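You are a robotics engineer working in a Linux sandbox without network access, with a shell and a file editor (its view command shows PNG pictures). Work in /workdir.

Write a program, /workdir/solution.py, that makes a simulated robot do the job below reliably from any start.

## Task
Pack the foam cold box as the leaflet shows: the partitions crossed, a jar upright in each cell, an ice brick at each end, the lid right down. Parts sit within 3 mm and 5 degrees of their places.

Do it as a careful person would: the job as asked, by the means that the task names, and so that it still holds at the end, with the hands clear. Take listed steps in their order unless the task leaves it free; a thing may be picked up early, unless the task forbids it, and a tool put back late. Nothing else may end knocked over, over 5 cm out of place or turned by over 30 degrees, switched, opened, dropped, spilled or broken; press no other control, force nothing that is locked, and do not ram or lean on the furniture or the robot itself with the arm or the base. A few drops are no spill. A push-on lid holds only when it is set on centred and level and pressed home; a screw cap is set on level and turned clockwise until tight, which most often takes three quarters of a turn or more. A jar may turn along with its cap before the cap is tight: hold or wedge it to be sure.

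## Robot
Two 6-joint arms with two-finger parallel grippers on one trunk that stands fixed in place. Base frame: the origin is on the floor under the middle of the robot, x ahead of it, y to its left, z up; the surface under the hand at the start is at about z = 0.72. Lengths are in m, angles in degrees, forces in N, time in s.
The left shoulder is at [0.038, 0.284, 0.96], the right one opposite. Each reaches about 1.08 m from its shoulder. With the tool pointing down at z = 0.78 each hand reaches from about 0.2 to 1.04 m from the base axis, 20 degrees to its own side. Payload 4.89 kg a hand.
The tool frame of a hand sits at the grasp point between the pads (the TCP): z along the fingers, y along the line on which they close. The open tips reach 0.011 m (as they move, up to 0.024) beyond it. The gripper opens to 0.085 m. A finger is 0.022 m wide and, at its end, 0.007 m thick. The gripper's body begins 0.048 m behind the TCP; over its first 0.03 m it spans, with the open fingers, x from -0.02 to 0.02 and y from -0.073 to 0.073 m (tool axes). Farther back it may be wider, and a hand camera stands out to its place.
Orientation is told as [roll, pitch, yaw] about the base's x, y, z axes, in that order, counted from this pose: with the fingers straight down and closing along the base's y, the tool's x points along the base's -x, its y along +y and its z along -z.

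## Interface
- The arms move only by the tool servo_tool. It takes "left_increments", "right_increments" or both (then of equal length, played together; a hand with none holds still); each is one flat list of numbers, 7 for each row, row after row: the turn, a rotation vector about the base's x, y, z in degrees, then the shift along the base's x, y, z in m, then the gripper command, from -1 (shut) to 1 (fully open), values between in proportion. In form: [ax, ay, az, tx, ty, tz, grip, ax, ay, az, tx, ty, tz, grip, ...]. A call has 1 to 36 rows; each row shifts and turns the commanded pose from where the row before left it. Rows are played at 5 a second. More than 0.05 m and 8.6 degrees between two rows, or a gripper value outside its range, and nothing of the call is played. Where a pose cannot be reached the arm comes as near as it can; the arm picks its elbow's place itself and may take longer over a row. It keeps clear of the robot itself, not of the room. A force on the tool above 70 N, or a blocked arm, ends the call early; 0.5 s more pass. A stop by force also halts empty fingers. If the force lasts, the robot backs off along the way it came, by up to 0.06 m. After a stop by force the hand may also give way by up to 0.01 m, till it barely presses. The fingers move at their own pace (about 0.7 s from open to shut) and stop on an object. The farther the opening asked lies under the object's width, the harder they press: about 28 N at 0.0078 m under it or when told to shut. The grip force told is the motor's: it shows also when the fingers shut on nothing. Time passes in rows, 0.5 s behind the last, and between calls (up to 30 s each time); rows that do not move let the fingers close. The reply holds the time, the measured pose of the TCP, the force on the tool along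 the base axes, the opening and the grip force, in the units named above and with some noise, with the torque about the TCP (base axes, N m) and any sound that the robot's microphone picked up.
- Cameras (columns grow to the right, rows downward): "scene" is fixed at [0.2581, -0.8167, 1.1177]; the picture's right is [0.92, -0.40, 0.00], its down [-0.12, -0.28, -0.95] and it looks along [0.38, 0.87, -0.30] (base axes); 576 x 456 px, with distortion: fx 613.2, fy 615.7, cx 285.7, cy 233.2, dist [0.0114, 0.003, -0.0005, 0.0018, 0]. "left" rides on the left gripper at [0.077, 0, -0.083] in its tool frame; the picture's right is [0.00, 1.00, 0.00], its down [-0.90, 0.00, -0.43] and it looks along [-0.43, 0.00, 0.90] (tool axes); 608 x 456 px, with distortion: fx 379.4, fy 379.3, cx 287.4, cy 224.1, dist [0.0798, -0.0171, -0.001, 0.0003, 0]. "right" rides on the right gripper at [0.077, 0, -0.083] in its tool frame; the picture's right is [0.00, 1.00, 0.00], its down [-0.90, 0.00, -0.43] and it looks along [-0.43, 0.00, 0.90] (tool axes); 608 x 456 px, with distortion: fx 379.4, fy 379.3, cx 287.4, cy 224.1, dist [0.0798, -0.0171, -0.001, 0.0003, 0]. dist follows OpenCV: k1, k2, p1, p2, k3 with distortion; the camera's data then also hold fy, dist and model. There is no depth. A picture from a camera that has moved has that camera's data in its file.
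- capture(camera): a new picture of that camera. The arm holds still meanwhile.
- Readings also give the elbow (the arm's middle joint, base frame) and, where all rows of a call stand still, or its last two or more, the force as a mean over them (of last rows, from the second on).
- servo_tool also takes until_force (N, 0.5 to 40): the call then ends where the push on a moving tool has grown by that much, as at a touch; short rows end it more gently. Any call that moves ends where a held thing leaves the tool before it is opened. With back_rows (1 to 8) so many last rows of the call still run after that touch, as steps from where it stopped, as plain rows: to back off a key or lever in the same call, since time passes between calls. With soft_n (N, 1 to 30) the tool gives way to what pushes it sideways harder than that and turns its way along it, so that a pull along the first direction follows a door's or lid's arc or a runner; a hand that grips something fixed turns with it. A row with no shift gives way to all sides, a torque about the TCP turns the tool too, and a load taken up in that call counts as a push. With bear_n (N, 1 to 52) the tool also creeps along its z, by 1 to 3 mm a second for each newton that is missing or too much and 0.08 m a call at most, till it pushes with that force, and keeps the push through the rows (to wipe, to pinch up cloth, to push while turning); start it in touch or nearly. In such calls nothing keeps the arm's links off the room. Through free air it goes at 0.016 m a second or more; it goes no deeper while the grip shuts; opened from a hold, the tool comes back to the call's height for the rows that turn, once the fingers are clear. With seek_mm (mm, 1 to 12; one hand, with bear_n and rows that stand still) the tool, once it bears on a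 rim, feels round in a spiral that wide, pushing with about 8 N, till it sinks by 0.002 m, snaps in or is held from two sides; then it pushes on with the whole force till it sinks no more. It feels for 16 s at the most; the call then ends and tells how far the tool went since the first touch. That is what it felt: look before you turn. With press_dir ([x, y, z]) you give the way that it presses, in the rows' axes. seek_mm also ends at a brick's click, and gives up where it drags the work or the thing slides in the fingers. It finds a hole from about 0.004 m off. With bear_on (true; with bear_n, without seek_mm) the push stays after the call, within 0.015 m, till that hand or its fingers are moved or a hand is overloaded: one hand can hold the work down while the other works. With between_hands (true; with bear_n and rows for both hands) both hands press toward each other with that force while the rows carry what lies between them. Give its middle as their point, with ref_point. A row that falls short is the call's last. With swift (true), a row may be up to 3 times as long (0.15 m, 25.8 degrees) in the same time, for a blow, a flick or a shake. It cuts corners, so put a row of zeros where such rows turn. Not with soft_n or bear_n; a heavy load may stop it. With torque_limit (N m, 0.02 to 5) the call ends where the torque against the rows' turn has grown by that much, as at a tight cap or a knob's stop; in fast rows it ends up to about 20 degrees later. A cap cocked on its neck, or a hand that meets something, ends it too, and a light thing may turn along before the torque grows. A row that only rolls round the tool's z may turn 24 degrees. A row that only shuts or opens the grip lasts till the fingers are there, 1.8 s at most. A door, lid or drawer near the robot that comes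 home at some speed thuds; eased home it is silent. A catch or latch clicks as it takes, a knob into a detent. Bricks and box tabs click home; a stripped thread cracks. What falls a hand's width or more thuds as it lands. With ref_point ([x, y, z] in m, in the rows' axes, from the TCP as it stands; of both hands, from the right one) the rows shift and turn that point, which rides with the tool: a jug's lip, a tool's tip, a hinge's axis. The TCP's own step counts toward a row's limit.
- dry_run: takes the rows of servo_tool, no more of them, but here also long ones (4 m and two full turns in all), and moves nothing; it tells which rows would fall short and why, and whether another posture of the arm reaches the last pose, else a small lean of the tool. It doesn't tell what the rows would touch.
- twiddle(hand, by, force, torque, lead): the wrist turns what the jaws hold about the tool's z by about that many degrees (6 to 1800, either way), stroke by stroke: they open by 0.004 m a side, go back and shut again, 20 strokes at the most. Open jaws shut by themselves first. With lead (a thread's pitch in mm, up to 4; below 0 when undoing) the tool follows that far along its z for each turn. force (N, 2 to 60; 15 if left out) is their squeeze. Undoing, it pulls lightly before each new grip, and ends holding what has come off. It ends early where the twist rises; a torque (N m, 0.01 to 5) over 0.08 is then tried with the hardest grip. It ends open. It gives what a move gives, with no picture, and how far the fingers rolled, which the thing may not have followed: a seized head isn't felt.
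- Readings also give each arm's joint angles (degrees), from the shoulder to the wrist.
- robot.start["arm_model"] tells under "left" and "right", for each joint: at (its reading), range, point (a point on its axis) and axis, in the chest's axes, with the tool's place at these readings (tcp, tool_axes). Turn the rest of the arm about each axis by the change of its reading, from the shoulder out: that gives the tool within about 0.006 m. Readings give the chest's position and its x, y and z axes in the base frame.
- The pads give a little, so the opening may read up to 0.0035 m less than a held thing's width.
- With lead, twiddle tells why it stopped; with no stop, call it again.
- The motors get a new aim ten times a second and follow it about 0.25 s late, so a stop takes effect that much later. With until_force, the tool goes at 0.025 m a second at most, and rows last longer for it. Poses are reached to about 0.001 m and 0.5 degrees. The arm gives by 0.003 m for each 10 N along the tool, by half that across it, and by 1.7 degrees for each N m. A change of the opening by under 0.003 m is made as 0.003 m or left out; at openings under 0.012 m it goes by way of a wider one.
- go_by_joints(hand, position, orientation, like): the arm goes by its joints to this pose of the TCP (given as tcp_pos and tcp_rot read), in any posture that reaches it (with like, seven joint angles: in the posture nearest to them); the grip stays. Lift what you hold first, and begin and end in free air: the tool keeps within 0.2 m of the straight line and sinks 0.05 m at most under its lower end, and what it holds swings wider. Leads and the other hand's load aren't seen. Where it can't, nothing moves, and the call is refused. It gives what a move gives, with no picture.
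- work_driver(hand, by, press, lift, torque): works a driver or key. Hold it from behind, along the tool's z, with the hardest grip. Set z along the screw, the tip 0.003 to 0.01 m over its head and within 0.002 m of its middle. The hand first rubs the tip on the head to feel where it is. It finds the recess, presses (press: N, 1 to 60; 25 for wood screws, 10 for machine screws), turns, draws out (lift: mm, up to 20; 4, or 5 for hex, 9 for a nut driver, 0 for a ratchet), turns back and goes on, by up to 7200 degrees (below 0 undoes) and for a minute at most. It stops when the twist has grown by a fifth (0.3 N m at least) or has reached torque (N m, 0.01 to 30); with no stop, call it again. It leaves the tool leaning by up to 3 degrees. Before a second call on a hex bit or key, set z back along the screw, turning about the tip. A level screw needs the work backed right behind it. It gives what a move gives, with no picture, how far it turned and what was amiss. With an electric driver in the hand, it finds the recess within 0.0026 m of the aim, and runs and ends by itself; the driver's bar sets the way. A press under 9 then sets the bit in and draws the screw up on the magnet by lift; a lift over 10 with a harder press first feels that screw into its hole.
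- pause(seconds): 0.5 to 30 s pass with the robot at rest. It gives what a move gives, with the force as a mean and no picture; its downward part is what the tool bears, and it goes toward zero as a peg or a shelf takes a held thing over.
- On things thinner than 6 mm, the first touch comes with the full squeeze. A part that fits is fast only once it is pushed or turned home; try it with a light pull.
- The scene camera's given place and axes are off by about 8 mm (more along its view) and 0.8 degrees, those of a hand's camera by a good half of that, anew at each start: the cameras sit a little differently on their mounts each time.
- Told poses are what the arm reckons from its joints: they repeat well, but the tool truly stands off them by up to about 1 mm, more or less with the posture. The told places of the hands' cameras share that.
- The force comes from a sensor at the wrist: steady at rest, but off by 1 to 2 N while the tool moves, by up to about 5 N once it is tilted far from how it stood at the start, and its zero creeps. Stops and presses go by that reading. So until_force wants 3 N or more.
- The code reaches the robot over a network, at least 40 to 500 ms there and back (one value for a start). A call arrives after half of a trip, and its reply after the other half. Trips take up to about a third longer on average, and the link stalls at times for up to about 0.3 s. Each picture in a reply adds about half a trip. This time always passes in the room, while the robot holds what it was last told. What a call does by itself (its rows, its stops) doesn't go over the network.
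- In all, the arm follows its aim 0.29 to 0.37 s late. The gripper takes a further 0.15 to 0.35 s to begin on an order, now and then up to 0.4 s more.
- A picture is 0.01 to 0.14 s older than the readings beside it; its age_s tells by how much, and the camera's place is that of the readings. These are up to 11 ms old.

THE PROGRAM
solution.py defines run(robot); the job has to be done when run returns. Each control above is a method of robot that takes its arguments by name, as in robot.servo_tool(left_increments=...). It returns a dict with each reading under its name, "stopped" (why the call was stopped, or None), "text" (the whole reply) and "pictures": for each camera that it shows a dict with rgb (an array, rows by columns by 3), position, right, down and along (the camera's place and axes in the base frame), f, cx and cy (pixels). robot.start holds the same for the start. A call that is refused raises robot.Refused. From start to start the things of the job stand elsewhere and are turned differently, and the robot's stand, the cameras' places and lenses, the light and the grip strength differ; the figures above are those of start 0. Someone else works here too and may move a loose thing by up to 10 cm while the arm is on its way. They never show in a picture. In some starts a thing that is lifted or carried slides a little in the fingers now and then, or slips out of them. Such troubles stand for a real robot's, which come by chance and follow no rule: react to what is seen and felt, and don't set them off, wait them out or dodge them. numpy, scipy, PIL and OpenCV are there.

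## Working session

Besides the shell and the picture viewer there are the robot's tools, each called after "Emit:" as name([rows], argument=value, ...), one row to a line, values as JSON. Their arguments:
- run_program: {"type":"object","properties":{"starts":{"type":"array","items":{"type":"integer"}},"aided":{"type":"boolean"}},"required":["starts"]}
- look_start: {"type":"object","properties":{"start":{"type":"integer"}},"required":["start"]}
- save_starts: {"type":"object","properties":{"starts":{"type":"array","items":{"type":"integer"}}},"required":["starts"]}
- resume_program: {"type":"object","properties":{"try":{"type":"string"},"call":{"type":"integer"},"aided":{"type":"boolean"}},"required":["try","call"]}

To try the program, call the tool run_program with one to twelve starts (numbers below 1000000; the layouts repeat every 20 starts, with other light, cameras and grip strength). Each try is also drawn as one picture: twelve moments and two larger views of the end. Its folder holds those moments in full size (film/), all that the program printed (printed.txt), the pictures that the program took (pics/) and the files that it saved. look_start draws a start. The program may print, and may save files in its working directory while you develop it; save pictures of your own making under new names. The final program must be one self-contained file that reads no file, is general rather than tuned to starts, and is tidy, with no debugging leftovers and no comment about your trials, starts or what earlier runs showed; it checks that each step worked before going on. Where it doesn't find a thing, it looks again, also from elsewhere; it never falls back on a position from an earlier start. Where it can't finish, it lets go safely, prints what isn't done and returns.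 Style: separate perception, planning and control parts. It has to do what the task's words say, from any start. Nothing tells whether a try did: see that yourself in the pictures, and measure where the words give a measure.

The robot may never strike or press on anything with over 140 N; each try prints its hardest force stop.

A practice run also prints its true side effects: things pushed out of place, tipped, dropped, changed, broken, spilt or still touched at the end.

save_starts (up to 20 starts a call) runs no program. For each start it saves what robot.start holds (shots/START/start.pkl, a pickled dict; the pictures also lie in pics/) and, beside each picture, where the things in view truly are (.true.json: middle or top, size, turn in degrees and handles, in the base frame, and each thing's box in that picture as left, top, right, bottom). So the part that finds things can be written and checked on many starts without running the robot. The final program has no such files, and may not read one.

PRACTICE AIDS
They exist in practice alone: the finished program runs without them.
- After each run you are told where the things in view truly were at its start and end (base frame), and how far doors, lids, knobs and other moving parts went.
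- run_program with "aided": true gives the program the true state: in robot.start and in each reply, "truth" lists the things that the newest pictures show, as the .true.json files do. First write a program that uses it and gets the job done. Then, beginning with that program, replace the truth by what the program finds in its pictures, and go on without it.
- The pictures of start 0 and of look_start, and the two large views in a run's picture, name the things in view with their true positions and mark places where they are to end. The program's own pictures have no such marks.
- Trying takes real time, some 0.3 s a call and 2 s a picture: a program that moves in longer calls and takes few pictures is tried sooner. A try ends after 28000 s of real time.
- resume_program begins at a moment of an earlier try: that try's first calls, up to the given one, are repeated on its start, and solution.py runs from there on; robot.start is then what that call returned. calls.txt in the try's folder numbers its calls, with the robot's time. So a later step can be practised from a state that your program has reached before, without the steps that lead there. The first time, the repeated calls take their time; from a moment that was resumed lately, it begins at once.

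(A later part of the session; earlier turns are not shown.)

```bash
cd /workdir && wc -l src/*.py && cat build.sh && cat src/a_geometry.py src/b_shapes.py
```

```text
   74 src/a_geometry.py
  137 src/b_shapes.py
  453 src/c_vision.py
  234 src/d_plan.py
  190 src/e_control.py
  487 src/f_job.py
 1575 total
#!/bin/bash
cd /workdir; cat src/[a-f]_*.py > solution.py; [ "$1" = dev ] && sed "s/^_DROPS = 0/_DROPS = ${2:-0}/" devwrap.py >> solution.py; python3 -c "import solution"; wc -l solution.py
import copy
import functools
import itertools
from collections import Counter
from dataclasses import dataclass, field

import cv2
import numpy as np
from scipy.optimize import least_squares
from scipy.spatial.transform import Rotation

# ============================================================================
# Geometry: poses are 4 x 4 matrices, lengths are in m, angles in degrees.
# ============================================================================

TABLE = 0.72
DOWN = np.diag([-1.0, 1.0, -1.0])
CAMERA_PLACE = np.array([0.077, 0.0, -0.083])
FULL_OPENING = 0.085


def frame(position=(0, 0, 0), rotation=np.eye(3)):
    pose = np.eye(4)
    pose[:3, :3], pose[:3, 3] = rotation, position
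    return pose


def upright(x=0.0, y=0.0, z=0.0, yaw=0.0):
    return frame((x, y, z), Rotation.from_euler("z", yaw, degrees=True).as_matrix())


def nudge(step):
    """Pose for a shift step[:3] and a rotation vector step[3:]."""
    return frame(step[:3], cv2.Rodrigues(np.radians(step[3:]))[0])


def apply(pose, points):
    return np.asarray(points) @ pose[:3, :3].T + pose[:3, 3]


def relative(origin, pose):
    return np.linalg.inv(origin) @ pose


def yaw_of(pose):
    return np.degrees(np.arctan2(pose[1, 0], pose[0, 0]))


def tilt_of(pose):
    return np.degrees(np.arccos(np.clip(pose[2, 2], -1, 1)))


def twist_of(tool):
    """A tool's yaw, apart from its lean."""
    *_, z, w = Rotation.from_matrix(tool[:3, :3] @ DOWN).as_quat(canonical=True)
    return np.degrees(2 * np.arctan2(z, w))


def wrap(angle, about=0.0, period=180.0):
    return (angle - about + period / 2) % period - period / 2 + about


def apart(a, b):
    """Level distance between two poses."""
    return np.linalg.norm(a[:2, 3] - b[:2, 3])


def on_table(pose):
    return upright(*pose[:2, 3], TABLE, yaw_of(pose))


def tip_length(opening):
    """How far the finger tips reach beyond the TCP."""
    return np.interp(opening, [0.026, 0.048, 0.06, 0.085], [0.023, 0.022, 0.019, 0.011])


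# ============================================================================
# Perception: things are known by the outlines of their convex pieces.
# ============================================================================

# Mixes of red, green and blue in which a colour stands out from what is round it.
HUES = {"tan": (1.0, -0.5, -0.5), "gold": (-0.6, 1.6, -1.0), "blue": (-1.0, 0.0, 1.0)}
# The least change per pixel that counts as an edge.
EDGE_SLOPE = {"light": 0.022, "tan": 0.012, "gold": 0.012, "blue": 0.016}
# Colours as the logarithms of red and of blue over green: the two ends of each one's range, and its width.
COLOURS = {"gold": ((0.18, -0.55), (0.28, -1.3), 0.12), "orange": ((0.45, -0.22), (0.76, -1.3), 0.13),
           "blue": ((-0.46, 0.37), (-1.0, 0.55), 0.24)}
PAINTS = ["plain", *COLOURS]


def rectangle(half_x, half_y, z):
    return np.array([(x, y, z) for x in (-half_x, half_x) for y in (-half_y, half_y)])


def disc(radius, z):
    angles = np.linspace(0, 2 * np.pi, 48, endpoint=False)
    return np.c_[radius * np.cos(angles), radius * np.sin(angles), np.full(48, z)]


def rounded_block(half_x, half_y, bottom, top, radius):
    octant = np.array([step for step in itertools.product(range(5), repeat=3) if sum(step) == 4], float)
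    octant *= radius / np.linalg.norm(octant, axis=1, keepdims=True)
    corner = np.array([half_x, half_y, (top - bottom) / 2]) - radius + octant
    corners = [corner * signs for signs in itertools.product((-1, 1), repeat=3)]
    return np.vstack(corners) + (0, 0, (top + bottom) / 2)


def card_corners(half):
    profile = [(half - 0.004, 0), (half, 0.004), (half, 0.046), (half - 0.004, 0.05)]
    return np.array([(side * x, y, z) for x, z in profile for side in (-1, 1) for y in (-0.0018, 0.0018)])


@dataclass(eq=False)
class Piece:
    """A convex set of points; `sign` is 1 if it has more of the channel than its surroundings."""
    points: np.ndarray
    channel: str
    sign: int = 1


@dataclass
class Solid:
    """An upright block, or a cylinder if it has no half_y."""
    half_x: float
    half_y: float
    bottom: float
    top: float
    paint: str = "plain"
    x: float = 0.0
    y: float = 0.0

    def distance(self, points):
        """From its surface to the points; negative inside."""
        x, y, z = np.moveaxis(points - (self.x, self.y, (self.bottom + self.top) / 2), -1, 0)
        level = [np.abs(x) - self.half_x, np.abs(y) - self.half_y] if self.half_y else [np.hypot(x, y) - self.half_x]
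        beyond = np.array(level + [np.abs(z) - (self.top - self.bottom) / 2])
        return np.linalg.norm(np.maximum(beyond, 0), axis=0) + np.minimum(beyond.max(axis=0), 0)


def distance_to(solids, points):
    return np.min([solid.distance(points) for solid in solids], axis=0)


def skin(solids, spacing, middle=0.0):
    """Evenly spread points of a body's surface, with their normals and the numbers of their paints."""
    extent = np.max([(abs(solid.x) + solid.half_x, abs(solid.y) + (solid.half_y or solid.half_x),
                      max(solid.top - middle, middle - solid.bottom)) for solid in solids], axis=0)
    axes = [np.arange(-count, count + 1) * spacing for count in np.ceil(extent / spacing)]
    grid = np.stack(np.meshgrid(*axes), -1).reshape(-1, 3) + (0, 0, middle)
    points = grid[np.abs(distance_to(solids, grid) - 1e-6) < spacing / 2]
    normals = np.stack([distance_to(solids, points + step) - distance_to(solids, points - step)
                        for step in np.eye(3) * 1e-4], -1)
    normals /= np.linalg.norm(normals, axis=1, keepdims=True) + 1e-12
    points = points - normals * distance_to(solids, points)[:, None]
    paints = np.array([PAINTS.index(solid.paint) for solid in solids])
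    return points, normals, paints[np.argmin([solid.distance(points) for solid in solids], axis=0)]


@dataclass(eq=False)
class Shape:
    """A kind of thing, with its origin under its middle and x along its length."""
    name: str
    pieces: list
    solids: list
    top: float              # height of its upper face
    rest: float             # where its foot is expected before it is packed
    sure: float             # support from which a fit counts as the thing
    round: bool = False
    rival: object = None    # another shape that this one's outline partly fits
    bulk: object = None     # points that span it, where the pieces don't

    @property
    def points(self):
        return np.vstack([piece.points for piece in self.pieces]) if self.bulk is None else self.bulk

    @property
    def middle(self):
        return np.array([0, 0, self.top / 2])

    @functools.cache
    def skin(self, spacing):
        return skin(self.solids, spacing, self.top / 2)


BOX = Shape("box", top=0.07, rest=TABLE, sure=0.66, pieces=[
    Piece(rectangle(0.1067, 0.0618, 0.07), "light", -1),
    Piece(rectangle(0.1125, 0.0671, 0.07), "light"),
    Piece(rounded_block(0.1254, 0.0804, 0, 0.062, 0.009), "light"),
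    *[Piece(rectangle(0.004, 0.0278, 0.0495) + (x, y, 0), "light") for x in (-0.072, 0.072) for y in (-0.0322, 0.0322)]],
    solids=[Solid(0.125, 0.08, 0, 0.014)] + [solid for side in (-1, 1) for solid in (
        Solid(0.009, 0.08, 0, 0.061, x=side * 0.116), Solid(0.003, 0.067, 0, 0.07, x=side * 0.11),
        Solid(0.125, 0.009, 0, 0.061, y=side * 0.071), Solid(0.112, 0.003, 0, 0.07, y=side * 0.065),
        Solid(0.004, 0.07, 0, 0.0495, x=side * 0.072))])
LID = Shape("lid", top=0.045, rest=TABLE + 0.009, sure=0.72, rival=BOX, pieces=[
    Piece(rounded_block(0.1251, 0.0801, 0, 0.045, 0.009), "light"),
    Piece(rounded_block(0.0443, 0.0123, 0.054, 0.06, 0.003), "light")],
    solids=[Solid(0.125, 0.08, 0, 0.045), Solid(0.044, 0.012, 0, 0.06)])
LONG_CARD = Shape("long partition", top=0.05, rest=TABLE + 0.009, sure=0.74, pieces=[
    Piece(card_corners(0.0752), "tan")],
    solids=[Solid(0.075, 0.0018, 0, 0.05)])
SHORT_CARD = Shape("short partition", top=0.05, rest=TABLE + 0.009, sure=0.7, rival=LONG_CARD, pieces=[
    Piece(card_corners(0.0592), "tan")],
    solids=[Solid(0.059, 0.0018, 0, 0.05)])
JAR = Shape("jar", top=0.072, rest=TABLE + 0.004, sure=0.68, round=True, pieces=[
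    Piece(np.vstack([disc(0.023, 0.0575), disc(0.023, 0.071), disc(0.0218, 0.0722)]), "gold")],
    bulk=np.vstack([disc(0.025, 0), disc(0.025, 0.05), disc(0.023, 0.072)]),
    solids=[Solid(0.02399, 0, 0, 0.071, "orange"), Solid(0.024, 0, 0.012, 0.038), Solid(0.024, 0, 0.0575, 0.072, "gold")])
BRICK = Shape("ice brick", top=0.066, rest=TABLE + 0.004, sure=0.66, pieces=[
    Piece(rounded_block(0.056, 0.0132, 0, 0.066, 0.005), "blue"),
    Piece(np.vstack([disc(0.008, 0.066), disc(0.008, 0.0706)]), "blue", -1)],
    solids=[Solid(0.0552, 0.0126, 0.0006, 0.0654, "blue"), Solid(0.008, 0, 0.05, 0.0706)])
```

```bash
cd /workdir && cat src/d_plan.py src/e_control.py
```

```text
# ============================================================================
# Planning: where the parts go, how they are held and from where they are seen.
# ============================================================================

FLOOR = 0.014       # the box's floor above its foot
LID_SEAT = 0.062    # the lid's foot above the box's when it is right down
CARRY = TABLE + 0.104   # a carried part's foot clears everything on the table at this height
TRAVEL = TABLE + 0.16   # and so does an empty hand with its TCP at this one


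@dataclass
class Handling:
    height: float           # of the TCP above the part's foot
    approach: float         # opening on the way down
    widths: tuple           # least and greatest opening read while it is held
    release: float          # opening to let go
    distance: float         # from which it is measured
    look_turn: float = 0.0  # the hand's yaw for that, from the part's
    along: float = 0.0      # of the TCP from the part's middle
    squeezes: tuple = (0, 0)    # openings asked for holding it, tried in turn
    tolerance: float = 0.003    # how far from its place it may be seen to stand


# The long partition is held off its middle, so that the fingers pass the short one.
# The lid is held lightly, as a firm grip squashes it out of shape.
HANDLING = {
    SHORT_CARD: Handling(0.049, 0.016, (0.001, 0.005), release=0.018, distance=0.22, look_turn=90),
    LONG_CARD: Handling(0.049, 0.016, (0.001, 0.005), release=0.018, distance=0.22, look_turn=90, along=-0.02),
    JAR: Handling(0.075, 0.066, (0.044, 0.049), release=0.056, distance=0.2, tolerance=0.002),
    BRICK: Handling(0.069, 0.046, (0.024, 0.028), release=0.036, distance=0.22, tolerance=0.0023),
    LID: Handling(0.069, 0.04, (0.018, 0.027), release=0.04, distance=0.29, look_turn=90, squeezes=(0.023, 0.021)),
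}
PARTITIONS = (SHORT_CARD, LONG_CARD)


@dataclass(eq=False)
class Place:
    shape: Shape
    pose: np.ndarray    # in the box's frame


CONTENTS = [Place(SHORT_CARD, upright(0, 0, FLOOR, -90)), Place(LONG_CARD, upright(0, 0, FLOOR)),
            *[Place(JAR, upright(x, y, FLOOR, -90)) for y in (-0.0308, 0.0308) for x in (0.0348, -0.0348)],
            *[Place(BRICK, upright(x, 0, FLOOR, -90)) for x in (0.0905, -0.0905)]]
LID_PLACE = Place(LID, upright(z=LID_SEAT))

# Spots that together show one half of the table, for y on that side.
SWEEP = [(0.64, 0.3), (0.8, 0.3), (0.7, 0.02), (0.48, 0.3), (0.52, 0.02), (0.7, 0.54), (0.86, 0.06)]
# Distance, yaw and lean of views of the box.
OVERHEAD_VIEW = (0.29, 0, 0)
CALIBRATION_VIEWS = [(0.31, 70, 0), (0.31, -70, 0), (0.24, 0, 0), (0.26, -20, 20)]
INSPECTION_VIEWS = [(0.26, 35, 20), (0.26, -35, 20)]
FALLEN_VIEWS = [(0.27, 65, 12), (0.27, 0, -44), (0.27, -65, 12)]


def pointing(position, yaw=0.0, lean=0.0):
    """A tool pose with the fingers down, leaning away from the camera's side by `lean`."""
    return frame(position, Rotation.from_euler("yz", [-lean, yaw], degrees=True).as_matrix() @ DOWN)


def viewpoint(target, distance, yaw=0.0, lean=0.0):
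    """The tool pose that shows `target` in the part of the picture that the fingers leave free."""
    sight = CAMERA_PLACE + distance * np.array([-np.sin(np.radians(18)), 0, np.cos(np.radians(18))])
    tool = pointing((0, 0, 0), yaw, lean)
    tool[:3, 3] = target - tool[:3, :3] @ sight
    return tool


def top_of(shape, pose):
    return apply(pose, (0, 0, shape.top))


def box_viewpoint(box, distance, yaw, lean):
    return viewpoint(top_of(BOX, box), distance, wrap(yaw_of(box) - 90) + yaw, lean)


def levelled(pose):
    return upright(*pose[:3, 3], yaw_of(pose))


def at_height(pose, z):
    return upright(z=z - pose[2, 3]) @ pose


def facing(pose, yaw):
    """The pose itself or its half turn, whichever has its yaw nearer to `yaw`."""
    return pose if abs(wrap(yaw_of(pose) - yaw, period=360)) <= 90 else pose @ upright(yaw=180)


def tool_on_part(shape, lean):
    handling = HANDLING[shape]
    return pointing((handling.along, 0, handling.height), 0, lean)


def inside(box, pose, margin=0.0):
    return bool(np.all(np.abs(relative(box, pose)[:2, 3]) - margin < (0.125, 0.08)))


def misplacement(shape, pose, target):
    """How far the worst point of a part is from where it belongs, seen from above."""
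    if shape.round:
        return apart(pose, target)
    ends = np.outer((-1, 1), (shape.points[:, 0].max(), 0, 0))
    return np.linalg.norm((apply(facing(pose, yaw_of(target)), ends) - apply(target, ends))[:, :2], axis=1).max()


def consensus(shape, poses):
    """The mean of those sightings of a part that another one bears out; None if there are none."""
    agreed = [pose for pose in poses if sum(misplacement(shape, pose, other) < 0.003 for other in poses) > 1]
    if not agreed:
        return None
    return upright(*np.mean([pose[:3, 3] for pose in agreed], axis=0),
                   np.mean([wrap(yaw_of(pose), yaw_of(agreed[0])) for pose in agreed]))


# ============================================================================
# Planning for a fallen part: how to take it, turn it and stand it up again.
# ============================================================================

MOST_SLANT = 36     # a part can be stood up by a tool that leans so much from its axis


@functools.cache
def gripper(width, opening):
    """The room that the hand takes up while it shuts from `opening` to `width`, in the tool's frame."""
    tip, inner, outer = tip_length(width), width / 2, opening / 2
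    solids = [Solid(0.02, outer + 0.031, -0.08, -0.048), Solid(0.045, 0, -0.2, -0.078),
              Solid(0.035, 0.025, -0.115, -0.062, x=0.068)]
    for half_x, thickness, back in ((0.011, 0.008, 0), (0.012, 0.015, 0.012), (0.02, 0.03, 0.038)):
        solids += [Solid(half_x, (outer + thickness - inner) / 2, -0.05, tip - back, y=side * (outer + thickness + inner) / 2)
                   for side in (-1, 1)]
    return Shape("gripper", [], solids, top=0, rest=0, sure=0)


def clearance(shape, pose, points):
    return distance_to(shape.solids, apply(np.linalg.inv(pose), points)).min()


@dataclass(eq=False)
class Grip:
    tool: np.ndarray    # in the part's frame
    width: float
    opening: float
    flaw: float         # grows as the hold is shallower, tighter to enter and farther off the part's middle

    def slant(self):
        return 180 - tilt_of(self.tool)

    @property
    def room(self):
        return gripper(self.width, self.opening)


@functools.cache
def grips_on(shape):
    """The ways to hold a jar or a brick, from all sides."""
    if shape.round:
        pinches = [((0, 0, z), upright(yaw=yaw), 0.047 if z > 0.055 else 0.05)
                   for z in (0.012, 0.027, 0.045, 0.063) for yaw in range(0, 360, 15)]
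    else:
        pinches = [((x, 0, z), upright(yaw=yaw), 0.026)
                   for x in (-0.04, -0.02, 0, 0.02, 0.04) for z in (0.007, 0.02, 0.033, 0.046, 0.059) for yaw in (0, 180)]
        pinches += [((x, 0, 0.033), nudge((0, 0, 0, roll, 0, 0)), 0.066)
                    for x in (-0.04, -0.023, 0.023, 0.04) for roll in (-90, 90)]
    grips = []
    for (point, axes, width), angle, depth in itertools.product(pinches, range(0, 360, 15), (0.012, 0.005)):
        tool = frame(point) @ axes @ nudge((0, 0, 0, 0, angle, 0)) @ upright(z=depth - tip_length(width))
        if apply(np.linalg.inv(tool), shape.points)[:, 2].min() > -0.04:
            flaw = np.linalg.norm(np.subtract(point, shape.middle)) / 0.05 + (depth < 0.01)
            grips += [Grip(tool, width, width + 0.018, flaw), Grip(tool, width, width + 0.009, flaw + 0.8)]
    return grips


def pickups(shape, pose, obstacles, tried):
    """Grips that get at a part lying at `pose`, the best first; those like the `tried` tool poses come late."""
    def cost(grip):
        tool = pose @ grip.tool
        likeness = sum(np.exp(-np.linalg.norm(relative(tool, other) - np.eye(4)) ** 2) for other in tried)
        handovers = np.digitize(grip.slant, (MOST_SLANT, 125))
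        return grip.flaw + ((180 - tilt_of(tool)) / 18) ** 2 + (twist_of(tool) / 180) ** 2 + 2 * handovers + 3 * likeness

    obstacles = obstacles[np.linalg.norm(obstacles - pose[:3, 3], axis=1) < 0.22]
    obstacles = np.vstack([obstacles, (0, 0, 0)])
    for grip in sorted((grip for grip in grips_on(shape) if tilt_of(pose @ grip.tool) > 138), key=cost):
        tool = pose @ grip.tool
        if (abs(twist_of(tool)) < 140 and apply(tool, grip.room.skin(0.004)[0])[:, 2].min() > TABLE + 0.007
                and clearance(grip.room, tool, obstacles) > 0.001):
            yield grip


@functools.cache
def handovers(shape, held, outward):
    """Grips that the hands take in turn till one can stand the part up, each with the part's turn for passing it.

    The two tools then lean toward each other, each from its own side. None if there is no such way.
    """
    if held.slant < MOST_SLANT:
        return []
    giver = apply(held.tool, held.room.skin(0.005)[0])
    grips = [grip for grip in grips_on(shape) if grip.slant < held.slant - 25 and not MOST_SLANT < grip.slant < 70
             and -0.55 < grip.tool[:3, 2] @ held.tool[:3, 2] < 0.3]
    options = []
    for grip in sorted(grips, key=lambda grip: grip.flaw + grip.slant / 12)[:300]:
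        half = np.arccos(grip.tool[:3, 2] @ held.tool[:3, 2]) / 2
        wanted = [(0, side * outward * np.sin(half), -np.cos(half)) for side in (-1, 1)]
        turn = frame(rotation=Rotation.align_vectors(wanted, [held.tool[:3, 2], grip.tool[:3, 2]])[0].as_matrix())
        twists = np.abs([twist_of(turn @ held.tool), twist_of(turn @ grip.tool)])
        room = min(clearance(grip.room, grip.tool, giver), 0.014) if twists.max() < 125 else 0
        if room > 0.005:
            options.append((grip.flaw + grip.slant / 12 + twists[1] / 180 - room / 0.005, grip, turn))
    for _, grip, turn in sorted(options, key=lambda option: option[0])[:6]:
        rest = handovers(shape, grip, -outward)
        if rest is not None:
            return [(grip, turn @ frame(-shape.middle)), *rest]
    return None


def resting_places(shape, grip, homes, obstacles):
    """Where to set down a part held by this grip, the best first: upright if the grip allows it, else as it hangs."""
    options = []
    for rank, home in enumerate(homes):
        if grip.slant < MOST_SLANT:
            turns = [upright(yaw=yaw_of(home) + yaw) for yaw in range(0, 360, 30 if shape.round else 180)]
        else:
            turns = [frame(rotation=pointing((0, 0, 0), yaw)[:3, :3] @ grip.tool[:3, :3].T) for yaw in (-90, 90)]
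        for turn in turns:
            pose = upright(*home[:2, 3]) @ turn @ frame(-shape.middle)
            pose = upright(z=shape.rest - apply(pose, shape.points)[:, 2].min()) @ pose
            room = min(clearance(shape, pose, obstacles), clearance(grip.room, pose @ grip.tool, obstacles), 0.012)
            options.append((rank / 4 + (twist_of(pose @ grip.tool) / 120) ** 2 - room / 0.003, pose))
    return [pose for _, pose in sorted(options, key=lambda option: option[0])]


# ============================================================================
# Control: one arm with its gripper and camera.
# ============================================================================

class Setback(Exception):
    """A step went wrong in a way that another attempt may mend."""


@dataclass
class Load:
    shape: Shape
    pose: np.ndarray    # in the tool's frame
    origin: np.ndarray  # where it may be set down again
    release: float      # opening to let go


class Hand:
    def __init__(self, robot, side):
        self.robot, self.side = robot, side
        self.outward = 1 if side == "left" else -1
        self.read(robot.start)
        self.aim, self.opening = self.pose, FULL_OPENING
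        self.mount, self.calibrated = np.eye(4), False
        self.load = None
        self.parked = False

    def read(self, reply):
        turn = Rotation.from_euler("xyz", reply[self.side + "_tcp_rot"], degrees=True)
        self.pose = frame(reply[self.side + "_tcp_pos"], turn.as_matrix() @ DOWN)
        self.width = reply[self.side + "_gripper_width"]
        self.grip_force = reply[self.side + "_gripper_force"]

    def step(self, start, goal):
        turn = Rotation.from_matrix(goal[:3, :3] @ start[:3, :3].T).as_rotvec(degrees=True)
        return np.append(turn, goal[:3, 3] - start[:3, 3])

    def increments(self, steps):
        command = 2 * self.opening / FULL_OPENING - 1
        return {self.side + "_increments": [float(value) for step in steps for value in (*step, command)]}

    def play(self, goal, shares, **options):
        """Goes toward `goal` in rows that take these shares of the way; tells why it was stopped, if it was."""
        step, self.parked = self.step(self.aim, goal), False
        for first in range(0, len(shares), 36):
            reply = self.robot.servo_tool(**self.increments(np.outer(shares[first:first + 36], step)), **options)
            self.read(reply)
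            if reply["stopped"]:
                if "row's line" in reply["stopped"] and step[3:].any():
                    share = (self.pose[:3, 3] - self.aim[:3, 3]) @ step[3:] / (step[3:] @ step[3:])
                    self.aim = frame(self.aim[:3, 3] + share * step[3:], self.aim[:3, :3])
                else:
                    self.aim = self.pose
                return reply["stopped"]
        self.aim = goal
        return None

    def rest(self, rows=3):
        for _ in range(3):
            if not self.play(self.aim, np.zeros(rows)):
                break

    def set_opening(self, opening):
        if opening != self.opening:
            self.opening = opening
            self.rest()

    def holds(self, least, greatest=FULL_OPENING):
        if not (least < self.width < greatest and self.grip_force > 0.6):
            self.rest(6)
        return least < self.width < greatest and self.grip_force > 0.6

    def check_load(self):
        if self.load and not self.holds(min(HANDLING[self.load.shape].widths[0], 0.01)):
            name, self.load = self.load.shape.name, None
            raise Setback(f"the {name} slipped out of the fingers")

    def move(self, goal):
        """A straight, smooth move through free air, as near to `goal` as the arm gets."""
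        for attempt in range(5):
            step = self.step(self.aim, goal)
            rows = int(np.ceil(1.5 * max(np.linalg.norm(step[3:]) / 0.04, np.linalg.norm(step[:3]) / 8.4, 0.1)))
            times = np.linspace(0, 1, rows + 1)
            stopped = self.play(goal, np.append(np.diff(times ** 2 * (3 - 2 * times)), 0))
            self.check_load()
            if stopped and "left the tool" not in stopped:
                raise Setback(f"the {self.side} arm was {stopped}")
            if not stopped:
                miss = self.step(self.pose, goal)
                if np.linalg.norm(miss[3:]) < 0.0015 and np.linalg.norm(miss[:3]) < 1:
                    return
                self.aim = self.pose
                if attempt:
                    return

    def lower(self, goal, force, pace=0.005):
        """A slow move that ends at a touch; tells whether there was one."""
        for _ in range(5):
            rows = int(np.linalg.norm(self.step(self.aim, goal)[3:]) / pace) + 1
            stopped = self.play(goal, np.full(rows, 1 / rows), until_force=force)
            if not stopped or "left the tool" not in stopped:
                break
            self.check_load()
        return bool(stopped)

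    def feel_toward(self, goal, force):
        """Moves the open fingers round a part; tells whether they got there."""
        return not self.lower(goal, force) or relative(self.pose, goal)[2, 3] < 0.005

    def set_down(self, goal, force):
        """Lowers to a touch, and once more if the arm has strayed sideways on its way."""
        touched = self.lower(goal, force)
        stray = self.pose[:2, 3] - goal[:2, 3]
        if not touched or np.linalg.norm(stray) < 0.0006:
            return touched
        self.move(upright(*-stray, 0.005) @ self.aim)
        return self.lower(upright(*-stray) @ goal, force)

    def press(self, tool, force):
        """Presses with shut fingers near this pose; gives the height at which they then lightly touch."""
        self.move(upright(z=0.035) @ tool)
        self.set_opening(0)
        self.lower(upright(z=-0.025) @ tool, force, pace=0.0025)
        self.move(upright(z=0.018) @ self.aim)
        self.rest(8)
        if not self.lower(upright(z=-0.008) @ tool, 3.5):
            return -np.inf
        return apply(self.pose, [(side * 0.009, 0, tip_length(0)) for side in (-1, 1)])[:, 2].min()

    def rise(self):
        """Goes straight up till the fingers and their load are above everything."""
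        short = TRAVEL - self.aim[2, 3]
        if self.load:
            short = CARRY - apply(self.aim @ self.load.pose, self.load.shape.points)[:, 2].min()
        if short > 0.002:
            self.move(upright(z=short) @ self.aim)

    def travel(self, goal):
        self.rise()
        for pose in self.route(self.aim, goal):
            self.move(pose)

    @staticmethod
    def route(start, goal):
        """The poses to pass, so that the wrist does not turn the short way round into its stop."""
        if abs(twist_of(goal) - twist_of(start)) < 150:
            return [goal]
        return [pointing((start[:3, 3] + goal[:3, 3]) / 2, (twist_of(goal) + twist_of(start)) / 2), goal]

    @property
    def lean(self):
        return np.degrees(np.arcsin(-self.aim[2, 0]))

    def park(self):
        if not self.parked:
            self.travel(pointing((0.45, 0.42 * self.outward, TABLE + 0.33)))
            self.parked = True

    def reaches(self, goals):
        """Whether the arm gets to all of these poses with a little to spare."""
        shoulder = np.array([0.04, 0.4 * self.outward, 0])
        path = [self.aim]
        for goal in goals:
            away = (goal[:3, 3] - shoulder) * (1, 1, 0)
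            path += self.route(path[-1], frame(0.012 * away / np.linalg.norm(away)) @ goal)
        steps = [self.step(start, goal) for start, goal in zip(path, path[1:])]
        try:
            return "fall short" not in self.robot.dry_run(**self.increments(steps))["text"]
        except self.robot.Refused:
            return False

    def look(self):
        view = View(self.robot.capture(camera=self.side)["pictures"][self.side], self.mount)
        view.hide_fingers(self.pose, self.width)
        return view

    def hide_load(self, view):
        if self.load:
            points = apply(self.pose @ self.load.pose, self.load.shape.points)
            view.hide(np.vstack([points, points - (0, 0, 0.008)]))

    def look_from(self, tool):
        self.rise()
        if not self.load:
            self.opening = FULL_OPENING
        self.travel(tool)
        view = self.look()
        self.hide_load(view)
        return view
```

```bash
cd /workdir && sed -n 1,420p src/f_job.py
```

```text
# ============================================================================
# The job.
# ============================================================================

STANDING = np.array([0.006, 0.006, 0.0015, 0.1, 0.1, 4.0])
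TRACKING = np.array([0.002, 0.002, 0.0005, 0.1, 0.1, 1.0])


class Packer:
    def __init__(self, robot):
        self.hands = [Hand(robot, "left"), Hand(robot, "right")]
        self.active = self.hands[0]
        self.box = None
        self.packed = {}    # place: pose in the box's frame
        self.undone = list(CONTENTS)
        self.seen = {shape: [] for shape in HANDLING}
        self.homes = {shape: [] for shape in HANDLING}  # where parts were taken from
        self.tried = []     # tool poses from which a fallen part could not be taken
        self.lid_home = None    # where the lid lay, while it is away from there
        self.sweep = [(hand, np.array([x, y * hand.outward, TABLE + 0.06])) for x, y in SWEEP for hand in self.hands]

    def other(self, hand):
        return self.hands[hand is self.hands[0]]

    def use(self, hand):
        self.other(hand).park()
        self.active = hand
        return hand

    def nearer_hand(self, pose):
        return self.hands[int(pose[1, 3] < self.box[1, 3])]

    # ---- The box

    def without_contents(self, view):
        view = view.without_parts()
        for place, pose in self.packed.items():
            if place.shape not in PARTITIONS:
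                points = apply(pose, place.shape.points)
                points[:, 2] = np.maximum(points[:, 2], BOX.top)
                view.hide(apply(self.box, points), margin=2)
        return view

    def box_guesses(self, hand):
        if self.box is not None:
            yield self.box
        for point in sorted((point for owner, point in self.sweep if owner is hand), key=lambda point: abs(point[1])):
            fits = detect(BOX, hand.look_from(viewpoint(point, 0.42)), point, 0.28, leeway=FREE, most=4)
            yield from (facing(on_table(fit.pose), 90) for fit in fits[:2] if fit.support > 0.4)

    def find_box(self, hand):
        """Measures the box from above, searching for it if need be; gives the view and the fit."""
        options = {} if hand.calibrated else dict(leeway=FREE, rises=np.arange(-0.016, 0.017, 0.004), wide=False)
        for guess in self.box_guesses(hand):
            for _ in range(3):
                view = hand.look_from(box_viewpoint(guess, *OVERHEAD_VIEW))
                fit = spot(BOX, view.without_parts(), guess, **options)
                if fit is None:
                    break
                settled, guess = misplacement(BOX, fit.pose, guess) < 0.02, on_table(fit.pose)
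                if settled:
                    self.box = guess
                    return view, fit
        raise Setback("the box is not to be seen")

    def calibrate(self, hand):
        """Finds how the hand's camera truly sits, from views of the box."""
        hand.mount = np.eye(4)
        views, fits = ([item] for item in self.find_box(hand))
        hand.mount, box, misfit = calibrate(views, fits)
        for station in CALIBRATION_VIEWS:
            view = hand.look_from(box_viewpoint(box, *station))
            fit = spot(BOX, view, box, FREE, rises=(-0.003, 0, 0.003), wide=False)
            if fit:
                views.append(view)
                fits.append(fit)
                hand.mount, box, misfit = calibrate(views, fits)
        if len(views) > 4 and misfit > 0.6:
            hand.mount, box, misfit = min((calibrate(views[:left_out] + views[left_out + 1:], fits[:left_out] + fits[left_out + 1:])
                                           for left_out in range(len(views))), key=lambda result: result[2])
        if len(views) < 4 or misfit > 1.2:
            raise Setback(f"the {hand.side} camera's views of the box disagree")
        self.box, hand.calibrated = box, True

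    def track_box(self, hand, view):
        """Updates the box's pose from a near view; tells whether it still stands about where it stood."""
        fit = spot(BOX, self.without_contents(view), self.box, TRACKING, wide=False)
        if fit is None or misplacement(BOX, fit.pose, self.box) > 0.005:
            self.find_box(hand)
            return False
        self.box = on_table(fit.pose)
        return True

    def look_into_box(self, hand):
        """Views from above and aslant, each with the box's pose as it shows there."""
        above, _ = self.find_box(hand)
        views = [(above, self.box)]
        for station in INSPECTION_VIEWS:
            view = hand.look_from(box_viewpoint(self.box, *station))
            fit = spot(BOX, view.without_parts(), self.box, TRACKING, wide=False)
            if fit:
                views.append((view, levelled(fit.pose)))
        if len(views) < 2:
            raise Setback("the box does not stay in its place")
        return views

    def inspect(self, views):
        """Notes what stands in the box, and which places are not yet right."""
        for place in reversed(CONTENTS):
            if place.shape in PARTITIONS and any(other.shape is JAR for other in self.packed):
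                break
            fits = [(box, fit_packed(place.shape, view, box @ place.pose)) for view, box in views]
            pose = consensus(place.shape, [relative(box, fit.pose) for box, fit in fits if fit])
            self.packed.pop(place, None)
            if pose is not None:
                self.packed[place] = pose
        self.undone = [place for place in CONTENTS if place not in self.packed
                       or misplacement(place.shape, self.packed[place], place.pose) > HANDLING[place.shape].tolerance]

    # ---- Finding and taking a part

    def loose(self, pose):
        return not inside(self.box, pose)

    def survey(self, hand, point):
        view = self.use(hand).look_from(viewpoint(point, 0.42))
        for shape, poses in self.seen.items():
            if any(place.shape is shape and place not in self.packed for place in CONTENTS + [LID_PLACE]):
                for fit in detect(shape, view, point, 0.28, leeway=STANDING):
                    if (self.loose(fit.pose) and convincing(shape, fit, view)
                            and all(apart(fit.pose, pose) > 0.03 for pose in poses)):
                        poses.append(fit.pose)
        return view

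    def sightings(self, shape):
        """Where such a part may be: first as last seen, then from new looks all over the table."""
        poses, stops = self.seen[shape], self.sweep
        if self.homes[shape]:
            stops = sorted(stops, key=lambda stop: np.linalg.norm(stop[1] - self.homes[shape][-1][:3, 3]))
        for stop in [None] + stops:
            if stop:
                view = self.survey(*stop)
                if shape in (JAR, BRICK) and self.homes[JAR] and not poses:
                    self.retrieve(shape, fit_fallen(shape, [view], self.scene(), upright(*stop[1]), 0.22, 0.28))
            poses.sort(key=lambda pose: pose[0, 3])
            while poses:
                yield poses.pop(0)

    def forget(self, shape, pose):
        self.seen[shape][:] = [other for other in self.seen[shape] if apart(other, pose) > 0.03]

    def note(self, shape, pose):
        self.forget(shape, pose)
        self.seen[shape].append(pose)

    def measure(self, hand, shape, guess):
        handling = HANDLING[shape]
        for _ in range(3):
            yaw = 0 if shape.round else wrap(yaw_of(guess) - handling.look_turn)
            view = hand.look_from(viewpoint(top_of(shape, guess), handling.distance, yaw, 0 if shape is LID else 10))
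            fit = spot(shape, view, at_height(levelled(guess), shape.rest), STANDING, wanted=self.loose)
            if fit is None:
                return None
            settled, guess = misplacement(shape, fit.pose, guess) < 0.015, levelled(fit.pose)
            if settled:
                return upright(*guess[:3, 3]) if shape.round else facing(guess, 15)
        return None

    def target(self, place, yaw):
        """A place's pose now, turned the way that suits a hand which comes with this yaw."""
        return facing(self.box @ place.pose, np.clip(yaw, -20, 20))

    def choose_lean(self, hand, place, pose):
        target = self.target(place, yaw_of(pose))
        for lean in (0, 10, -10, 18, -18, 26, -26):
            tool = tool_on_part(place.shape, lean)
            if hand.reaches([at_height(pose, CARRY) @ tool, at_height(target, CARRY) @ tool, target @ tool]):
                return lean
        return None

    def grasp(self, hand, shape, pose, lean):
        """Goes down on a part, looking once more on the way, and shuts on it."""
        approach, tool = HANDLING[shape].approach, tool_on_part(shape, lean)
        hand.rise()
        hand.opening = approach
        hand.travel(upright(z=max(0.045, TRAVEL - (pose @ tool)[2, 3])) @ pose @ tool)
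        hand.move(upright(z=0.045) @ pose @ tool)
        fit = refine(shape, pose, hand.look(), (0.0007, 0.002, 0.0007, 0.1, 0.1, 1.0), (5, 3, 2.5, 2.5))
        if fit.support < 0.45 or misplacement(shape, fit.pose, pose) > 0.005:
            raise Setback(f"the {shape.name} is no longer where it was")
        pose = levelled(fit.pose)
        hand.move(upright(z=0.04) @ pose @ tool)
        if not hand.feel_toward(pose @ tool, 6):
            raise Setback(f"the fingers met something on the way to the {shape.name}")
        self.shut_on(hand, shape, pose, tool)

    def shut_on(self, hand, shape, pose, tool, width=None):
        """Shuts on a part from the tool pose `tool` in its frame, across its usual width or the one given."""
        opening, handling = hand.opening, HANDLING[shape]
        widths, release = ((width - 0.005, width + 0.004), opening) if width else (handling.widths, handling.release)
        for squeeze in handling.squeezes:
            hand.set_opening(squeeze)
            if hand.holds(*widths):
                held = np.linalg.inv(tool)
                held[[0, 2], 3] = relative(hand.pose, pose)[[0, 2], 3]
                hand.load = Load(shape, held, pose, release)
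                return
            hand.set_opening(opening)
        raise Setback(f"the fingers did not get hold of the {shape.name}")

    def take(self, place):
        """Finds a part for this place and lifts it; gives the hand that has it."""
        shape = place.shape
        for guess in self.sightings(shape):
            hand = self.use(self.nearer_hand(guess))
            pose = self.measure(hand, shape, guess)
            lean = None if pose is None else self.choose_lean(hand, place, pose)
            if lean is not None:
                self.note(shape, pose)
                self.grasp(hand, shape, pose, lean)
                self.homes[shape] = [home for home in self.homes[shape] if apart(home, pose) > 0.03] + [pose]
                hand.rise()
                self.forget(shape, pose)
                return hand
        raise Setback(f"no {shape.name} is to be seen within reach")

    # ---- Packing

    def let_go(self, hand):
        """Opens the fingers. A jar's cap may cling to a pad: a fresh grip lower down frees it."""
        load, hand.load = hand.load, None
        pose, gap = hand.pose @ load.pose, hand.pose[:3, 1] * (load.release - hand.width) / 2
        hand.set_opening(load.release)
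        for _ in range(2):
            if load.shape is JAR and clings(JAR, hand.look(), pose, gap):
                hand.lower(upright(z=-0.002) @ hand.aim, 8)
                hand.set_opening(0)
                hand.set_opening(load.release)
            else:
                break

    def put_back(self, hand):
        shape, origin = hand.load.shape, hand.load.origin
        tool = origin @ np.linalg.inv(hand.load.pose)
        hand.travel(upright(z=CARRY - TABLE) @ tool)
        hand.lower(upright(z=-0.002 if shape in PARTITIONS else -0.01) @ tool, 5)
        self.let_go(hand)
        if tilt_of(origin) < 1:
            self.note(shape, origin)

    def push_home(self, hand, shape, pose, lean, forces):
        """Presses on a part that should stand at `pose`; tells whether it is then felt to be right down."""
        summit = shape.points[:, 2].max()
        tool = pose @ pointing((HANDLING[shape].along, 0, summit), 0, lean) @ upright(z=-tip_length(0))
        return any(abs(hand.press(tool, force) - pose[2, 3] - summit) < 0.002 for force in forces)

    def insert(self, hand, place):
        load, shape = hand.load, place.shape
        taken_at = yaw_of(load.origin)

        def tool_for(height, shift=(0, 0)):
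            target = self.target(place, taken_at) @ upright(*shift)
            return at_height(target, height) @ np.linalg.inv(load.pose)

        for shift in [(0, 0), (0, 0), (0.0015, 0), (-0.0015, 0), (0, 0.0015), (0, -0.0015)]:
            hand.travel(tool_for(CARRY))
            view = hand.look()
            if shape not in PARTITIONS:
                fit = fit_held(shape, view, hand.pose @ load.pose)
                if fit.support < 0.55:
                    raise Setback(f"the {shape.name} sits badly in the fingers")
                load.pose = relative(hand.pose, fit.pose)
            hand.hide_load(view)
            if not self.track_box(hand, view):
                continue
            hand.move(tool_for(CARRY - 0.004, shift))
            descend = hand.lower if shape in PARTITIONS else hand.set_down
            touched = descend(tool_for(TABLE + FLOOR - 0.006, shift), 6)
            excess = (hand.pose @ load.pose)[2, 3] - TABLE - FLOOR
            if touched and excess < 0.022:
                self.let_go(hand)
                if shape in PARTITIONS and excess > 0.002:
                    if not self.push_home(hand, shape, self.target(place, taken_at), hand.lean, (8, 16)):
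                        raise Setback(f"the {shape.name} is not right down")
                return
        raise Setback(f"the {shape.name} does not go in")

    def reseat(self, hand, place):
        """Shifts a part that stands in its cell, but not in the middle of it."""
        shape = place.shape
        target = self.target(place, 0)
        pose = facing(self.box @ self.packed[place], yaw_of(target))
        tool = tool_on_part(shape, self.choose_lean(hand, place, pose) or 0)
        hand.rise()
        hand.opening = HANDLING[shape].release
        hand.travel(at_height(pose @ tool, TRAVEL))
        if hand.lower(pose @ tool, 5):
            hand.move(upright(z=0.001) @ hand.aim)
        self.shut_on(hand, shape, pose, tool)
        tool = np.linalg.inv(hand.load.pose)
        hand.move(upright(z=0.004) @ pose @ tool)
        hand.move(upright(z=0.004) @ target @ tool)
        hand.set_down(upright(z=-0.005) @ target @ tool, 5)
        self.let_go(hand)

    # ---- A jar or brick that has fallen over

    def scene(self):
        return [(BOX, self.box), *[(place.shape, self.box @ pose) for place, pose in self.packed.items()],
                *[(shape, pose) for shape, poses in self.seen.items() for pose in poses]]

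    def choose_pickup(self, shape, pose):
        """A hand and its grip: if possible one from which the part can be stood up, else any that shifts it."""
        grips = list(itertools.islice(pickups(shape, pose, cloud(self.scene(), 0.004)[0], self.tried), 80))
        near = self.nearer_hand(pose)
        for hand, choosy in ((near, True), (self.other(near), True), (near, False)):
            usable = (grip for grip in grips
                      if not choosy or handovers(shape, grip, hand.outward) is not None)
            for grip in itertools.islice(usable, 8):
                if hand.reaches([upright(z=0.12) @ pose @ grip.tool, pose @ grip.tool]):
                    return hand, grip
        raise Setback(f"the fallen {shape.name} cannot be got at")

    def choose_resting_place(self, hand, shape, grip):
        homes = self.homes[shape] or [upright(*np.mean([home[:3, 3] for home in self.homes[JAR]], axis=0))]
        places = resting_places(shape, grip, homes, cloud(self.scene(), 0.004)[0])
        return next((pose for pose in places[:6] if hand.reaches([pose @ grip.tool])), places[0])

    def close_in(self, hand, shape, pose, grip, standoff):
        """Comes at a part along the fingers and shuts on it; backs off if that fails."""
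        tool = pose @ grip.tool
        hand.opening = grip.opening
        hand.travel(tool @ upright(z=-standoff))
        try:
            if not hand.feel_toward(tool, 5):
                raise Setback(f"the fingers met something on the way to the fallen {shape.name}")
            self.shut_on(hand, shape, pose, grip.tool, grip.width)
        except Setback:
            self.tried.append(tool)
            hand.move(tool @ upright(z=-standoff))
            raise

    def hand_over(self, giver, grip, turn):
        """Has the other hand take the part by this grip, above where it is to stand; gives that hand."""
        taker, load = self.other(giver), giver.load
        for share in (0, 0.5, 1):
            pose = upright(*(1 - share) * load.origin[:2, 3] + (share * 0.58, 0), TABLE + 0.18) @ turn
            if giver.reaches([pose @ np.linalg.inv(load.pose)]) and taker.reaches([pose @ grip.tool]):
                break
        else:
            raise Setback(f"the hands cannot pass the {load.shape.name}")
        giver.move(at_height(giver.aim, max(giver.aim[2, 3], TABLE + 0.18)))
        giver.travel(pose @ np.linalg.inv(load.pose))
        self.close_in(taker, load.shape, pose, grip, 0.07)
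        giver.load = None
        giver.set_opening(load.release)
        taker.load.origin = self.choose_resting_place(taker, load.shape, grip)
        giver.move(giver.aim @ upright(z=-0.08))
        return self.use(taker)

    def retrieve(self, shape, guess):
        """Picks up a part seen lying at `guess` and stands it where its kind stood; tells whether there was one."""
        if guess is None:
            return False
        hand, centre = self.use(self.nearer_hand(guess)), apply(guess, shape.middle)
        views = [hand.look_from(viewpoint(centre, *station)) for station in FALLEN_VIEWS]
        pose = fit_fallen(shape, views, self.scene(), upright(*centre), 0.05, 0.05)
        if pose is None:
            return False
        hand, grip = self.choose_pickup(shape, pose)
        tool = pose @ grip.tool
        self.close_in(self.use(hand), shape, pose, grip, max(0.05, (tool[2, 3] - TRAVEL) / tool[2, 2]))
        hand.load.origin = self.choose_resting_place(hand, shape, grip)
        hand.rise()
        for passing in handovers(shape, grip, hand.outward) or []:
            hand = self.hand_over(hand, *passing)
        self.put_back(hand)
        return True

    # ---- The lid

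    def box_unmoved(self, hand):
        """Has the free hand look at the box under the hovering lid."""
        watcher = self.other(hand)
        view = watcher.look_from(viewpoint(top_of(BOX, self.box), 0.42, wrap(yaw_of(self.box), 90 * hand.outward), 35))
        view.hide(apply(hand.pose @ hand.load.pose, LID.points))
        fit = refine(BOX, self.box, self.without_contents(view), TRACKING, (5, 3, 2.5, 2.5))
        return fit.weakest > 0.4 and misplacement(BOX, fit.pose, self.box) < 0.005

    def close_box(self):
        """Sets the lid on and presses it home."""
        if self.active is not self.hands[0]:
            self.find_box(self.use(self.hands[0]))
        hand = self.take(LID_PLACE)
        self.lid_home = origin = hand.load.origin
        tool = np.linalg.inv(hand.load.pose)
        beside = upright(min(origin[0, 3], self.box[0, 3]), origin[1, 3], CARRY, yaw_of(origin))
        for _ in range(3):
            hand.travel(beside @ tool)
            target = self.target(LID_PLACE, yaw_of(origin))
            hand.travel(at_height(target, CARRY + 0.04) @ tool)
            if self.box_unmoved(hand):
                break
            hand.travel(beside @ tool)
            self.find_box(self.other(hand))
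            self.other(hand).park()
        else:
            raise Setback("the box does not stay in its place")
        hand.move(at_height(target, CARRY) @ tool)
        hand.lower(at_height(target, TABLE + BOX.top + 0.001) @ tool, 4)
        self.let_go(hand)
        if not self.push_home(hand, LID, target, hand.lean, (25, 40)):
            raise Setback("the lid is not right down")

    def clear_box(self):
        """Takes a lid that sits badly on the box back to where it lay."""
        hand = self.use(self.nearer_hand(self.lid_home))
        seat = self.box @ LID_PLACE.pose
```

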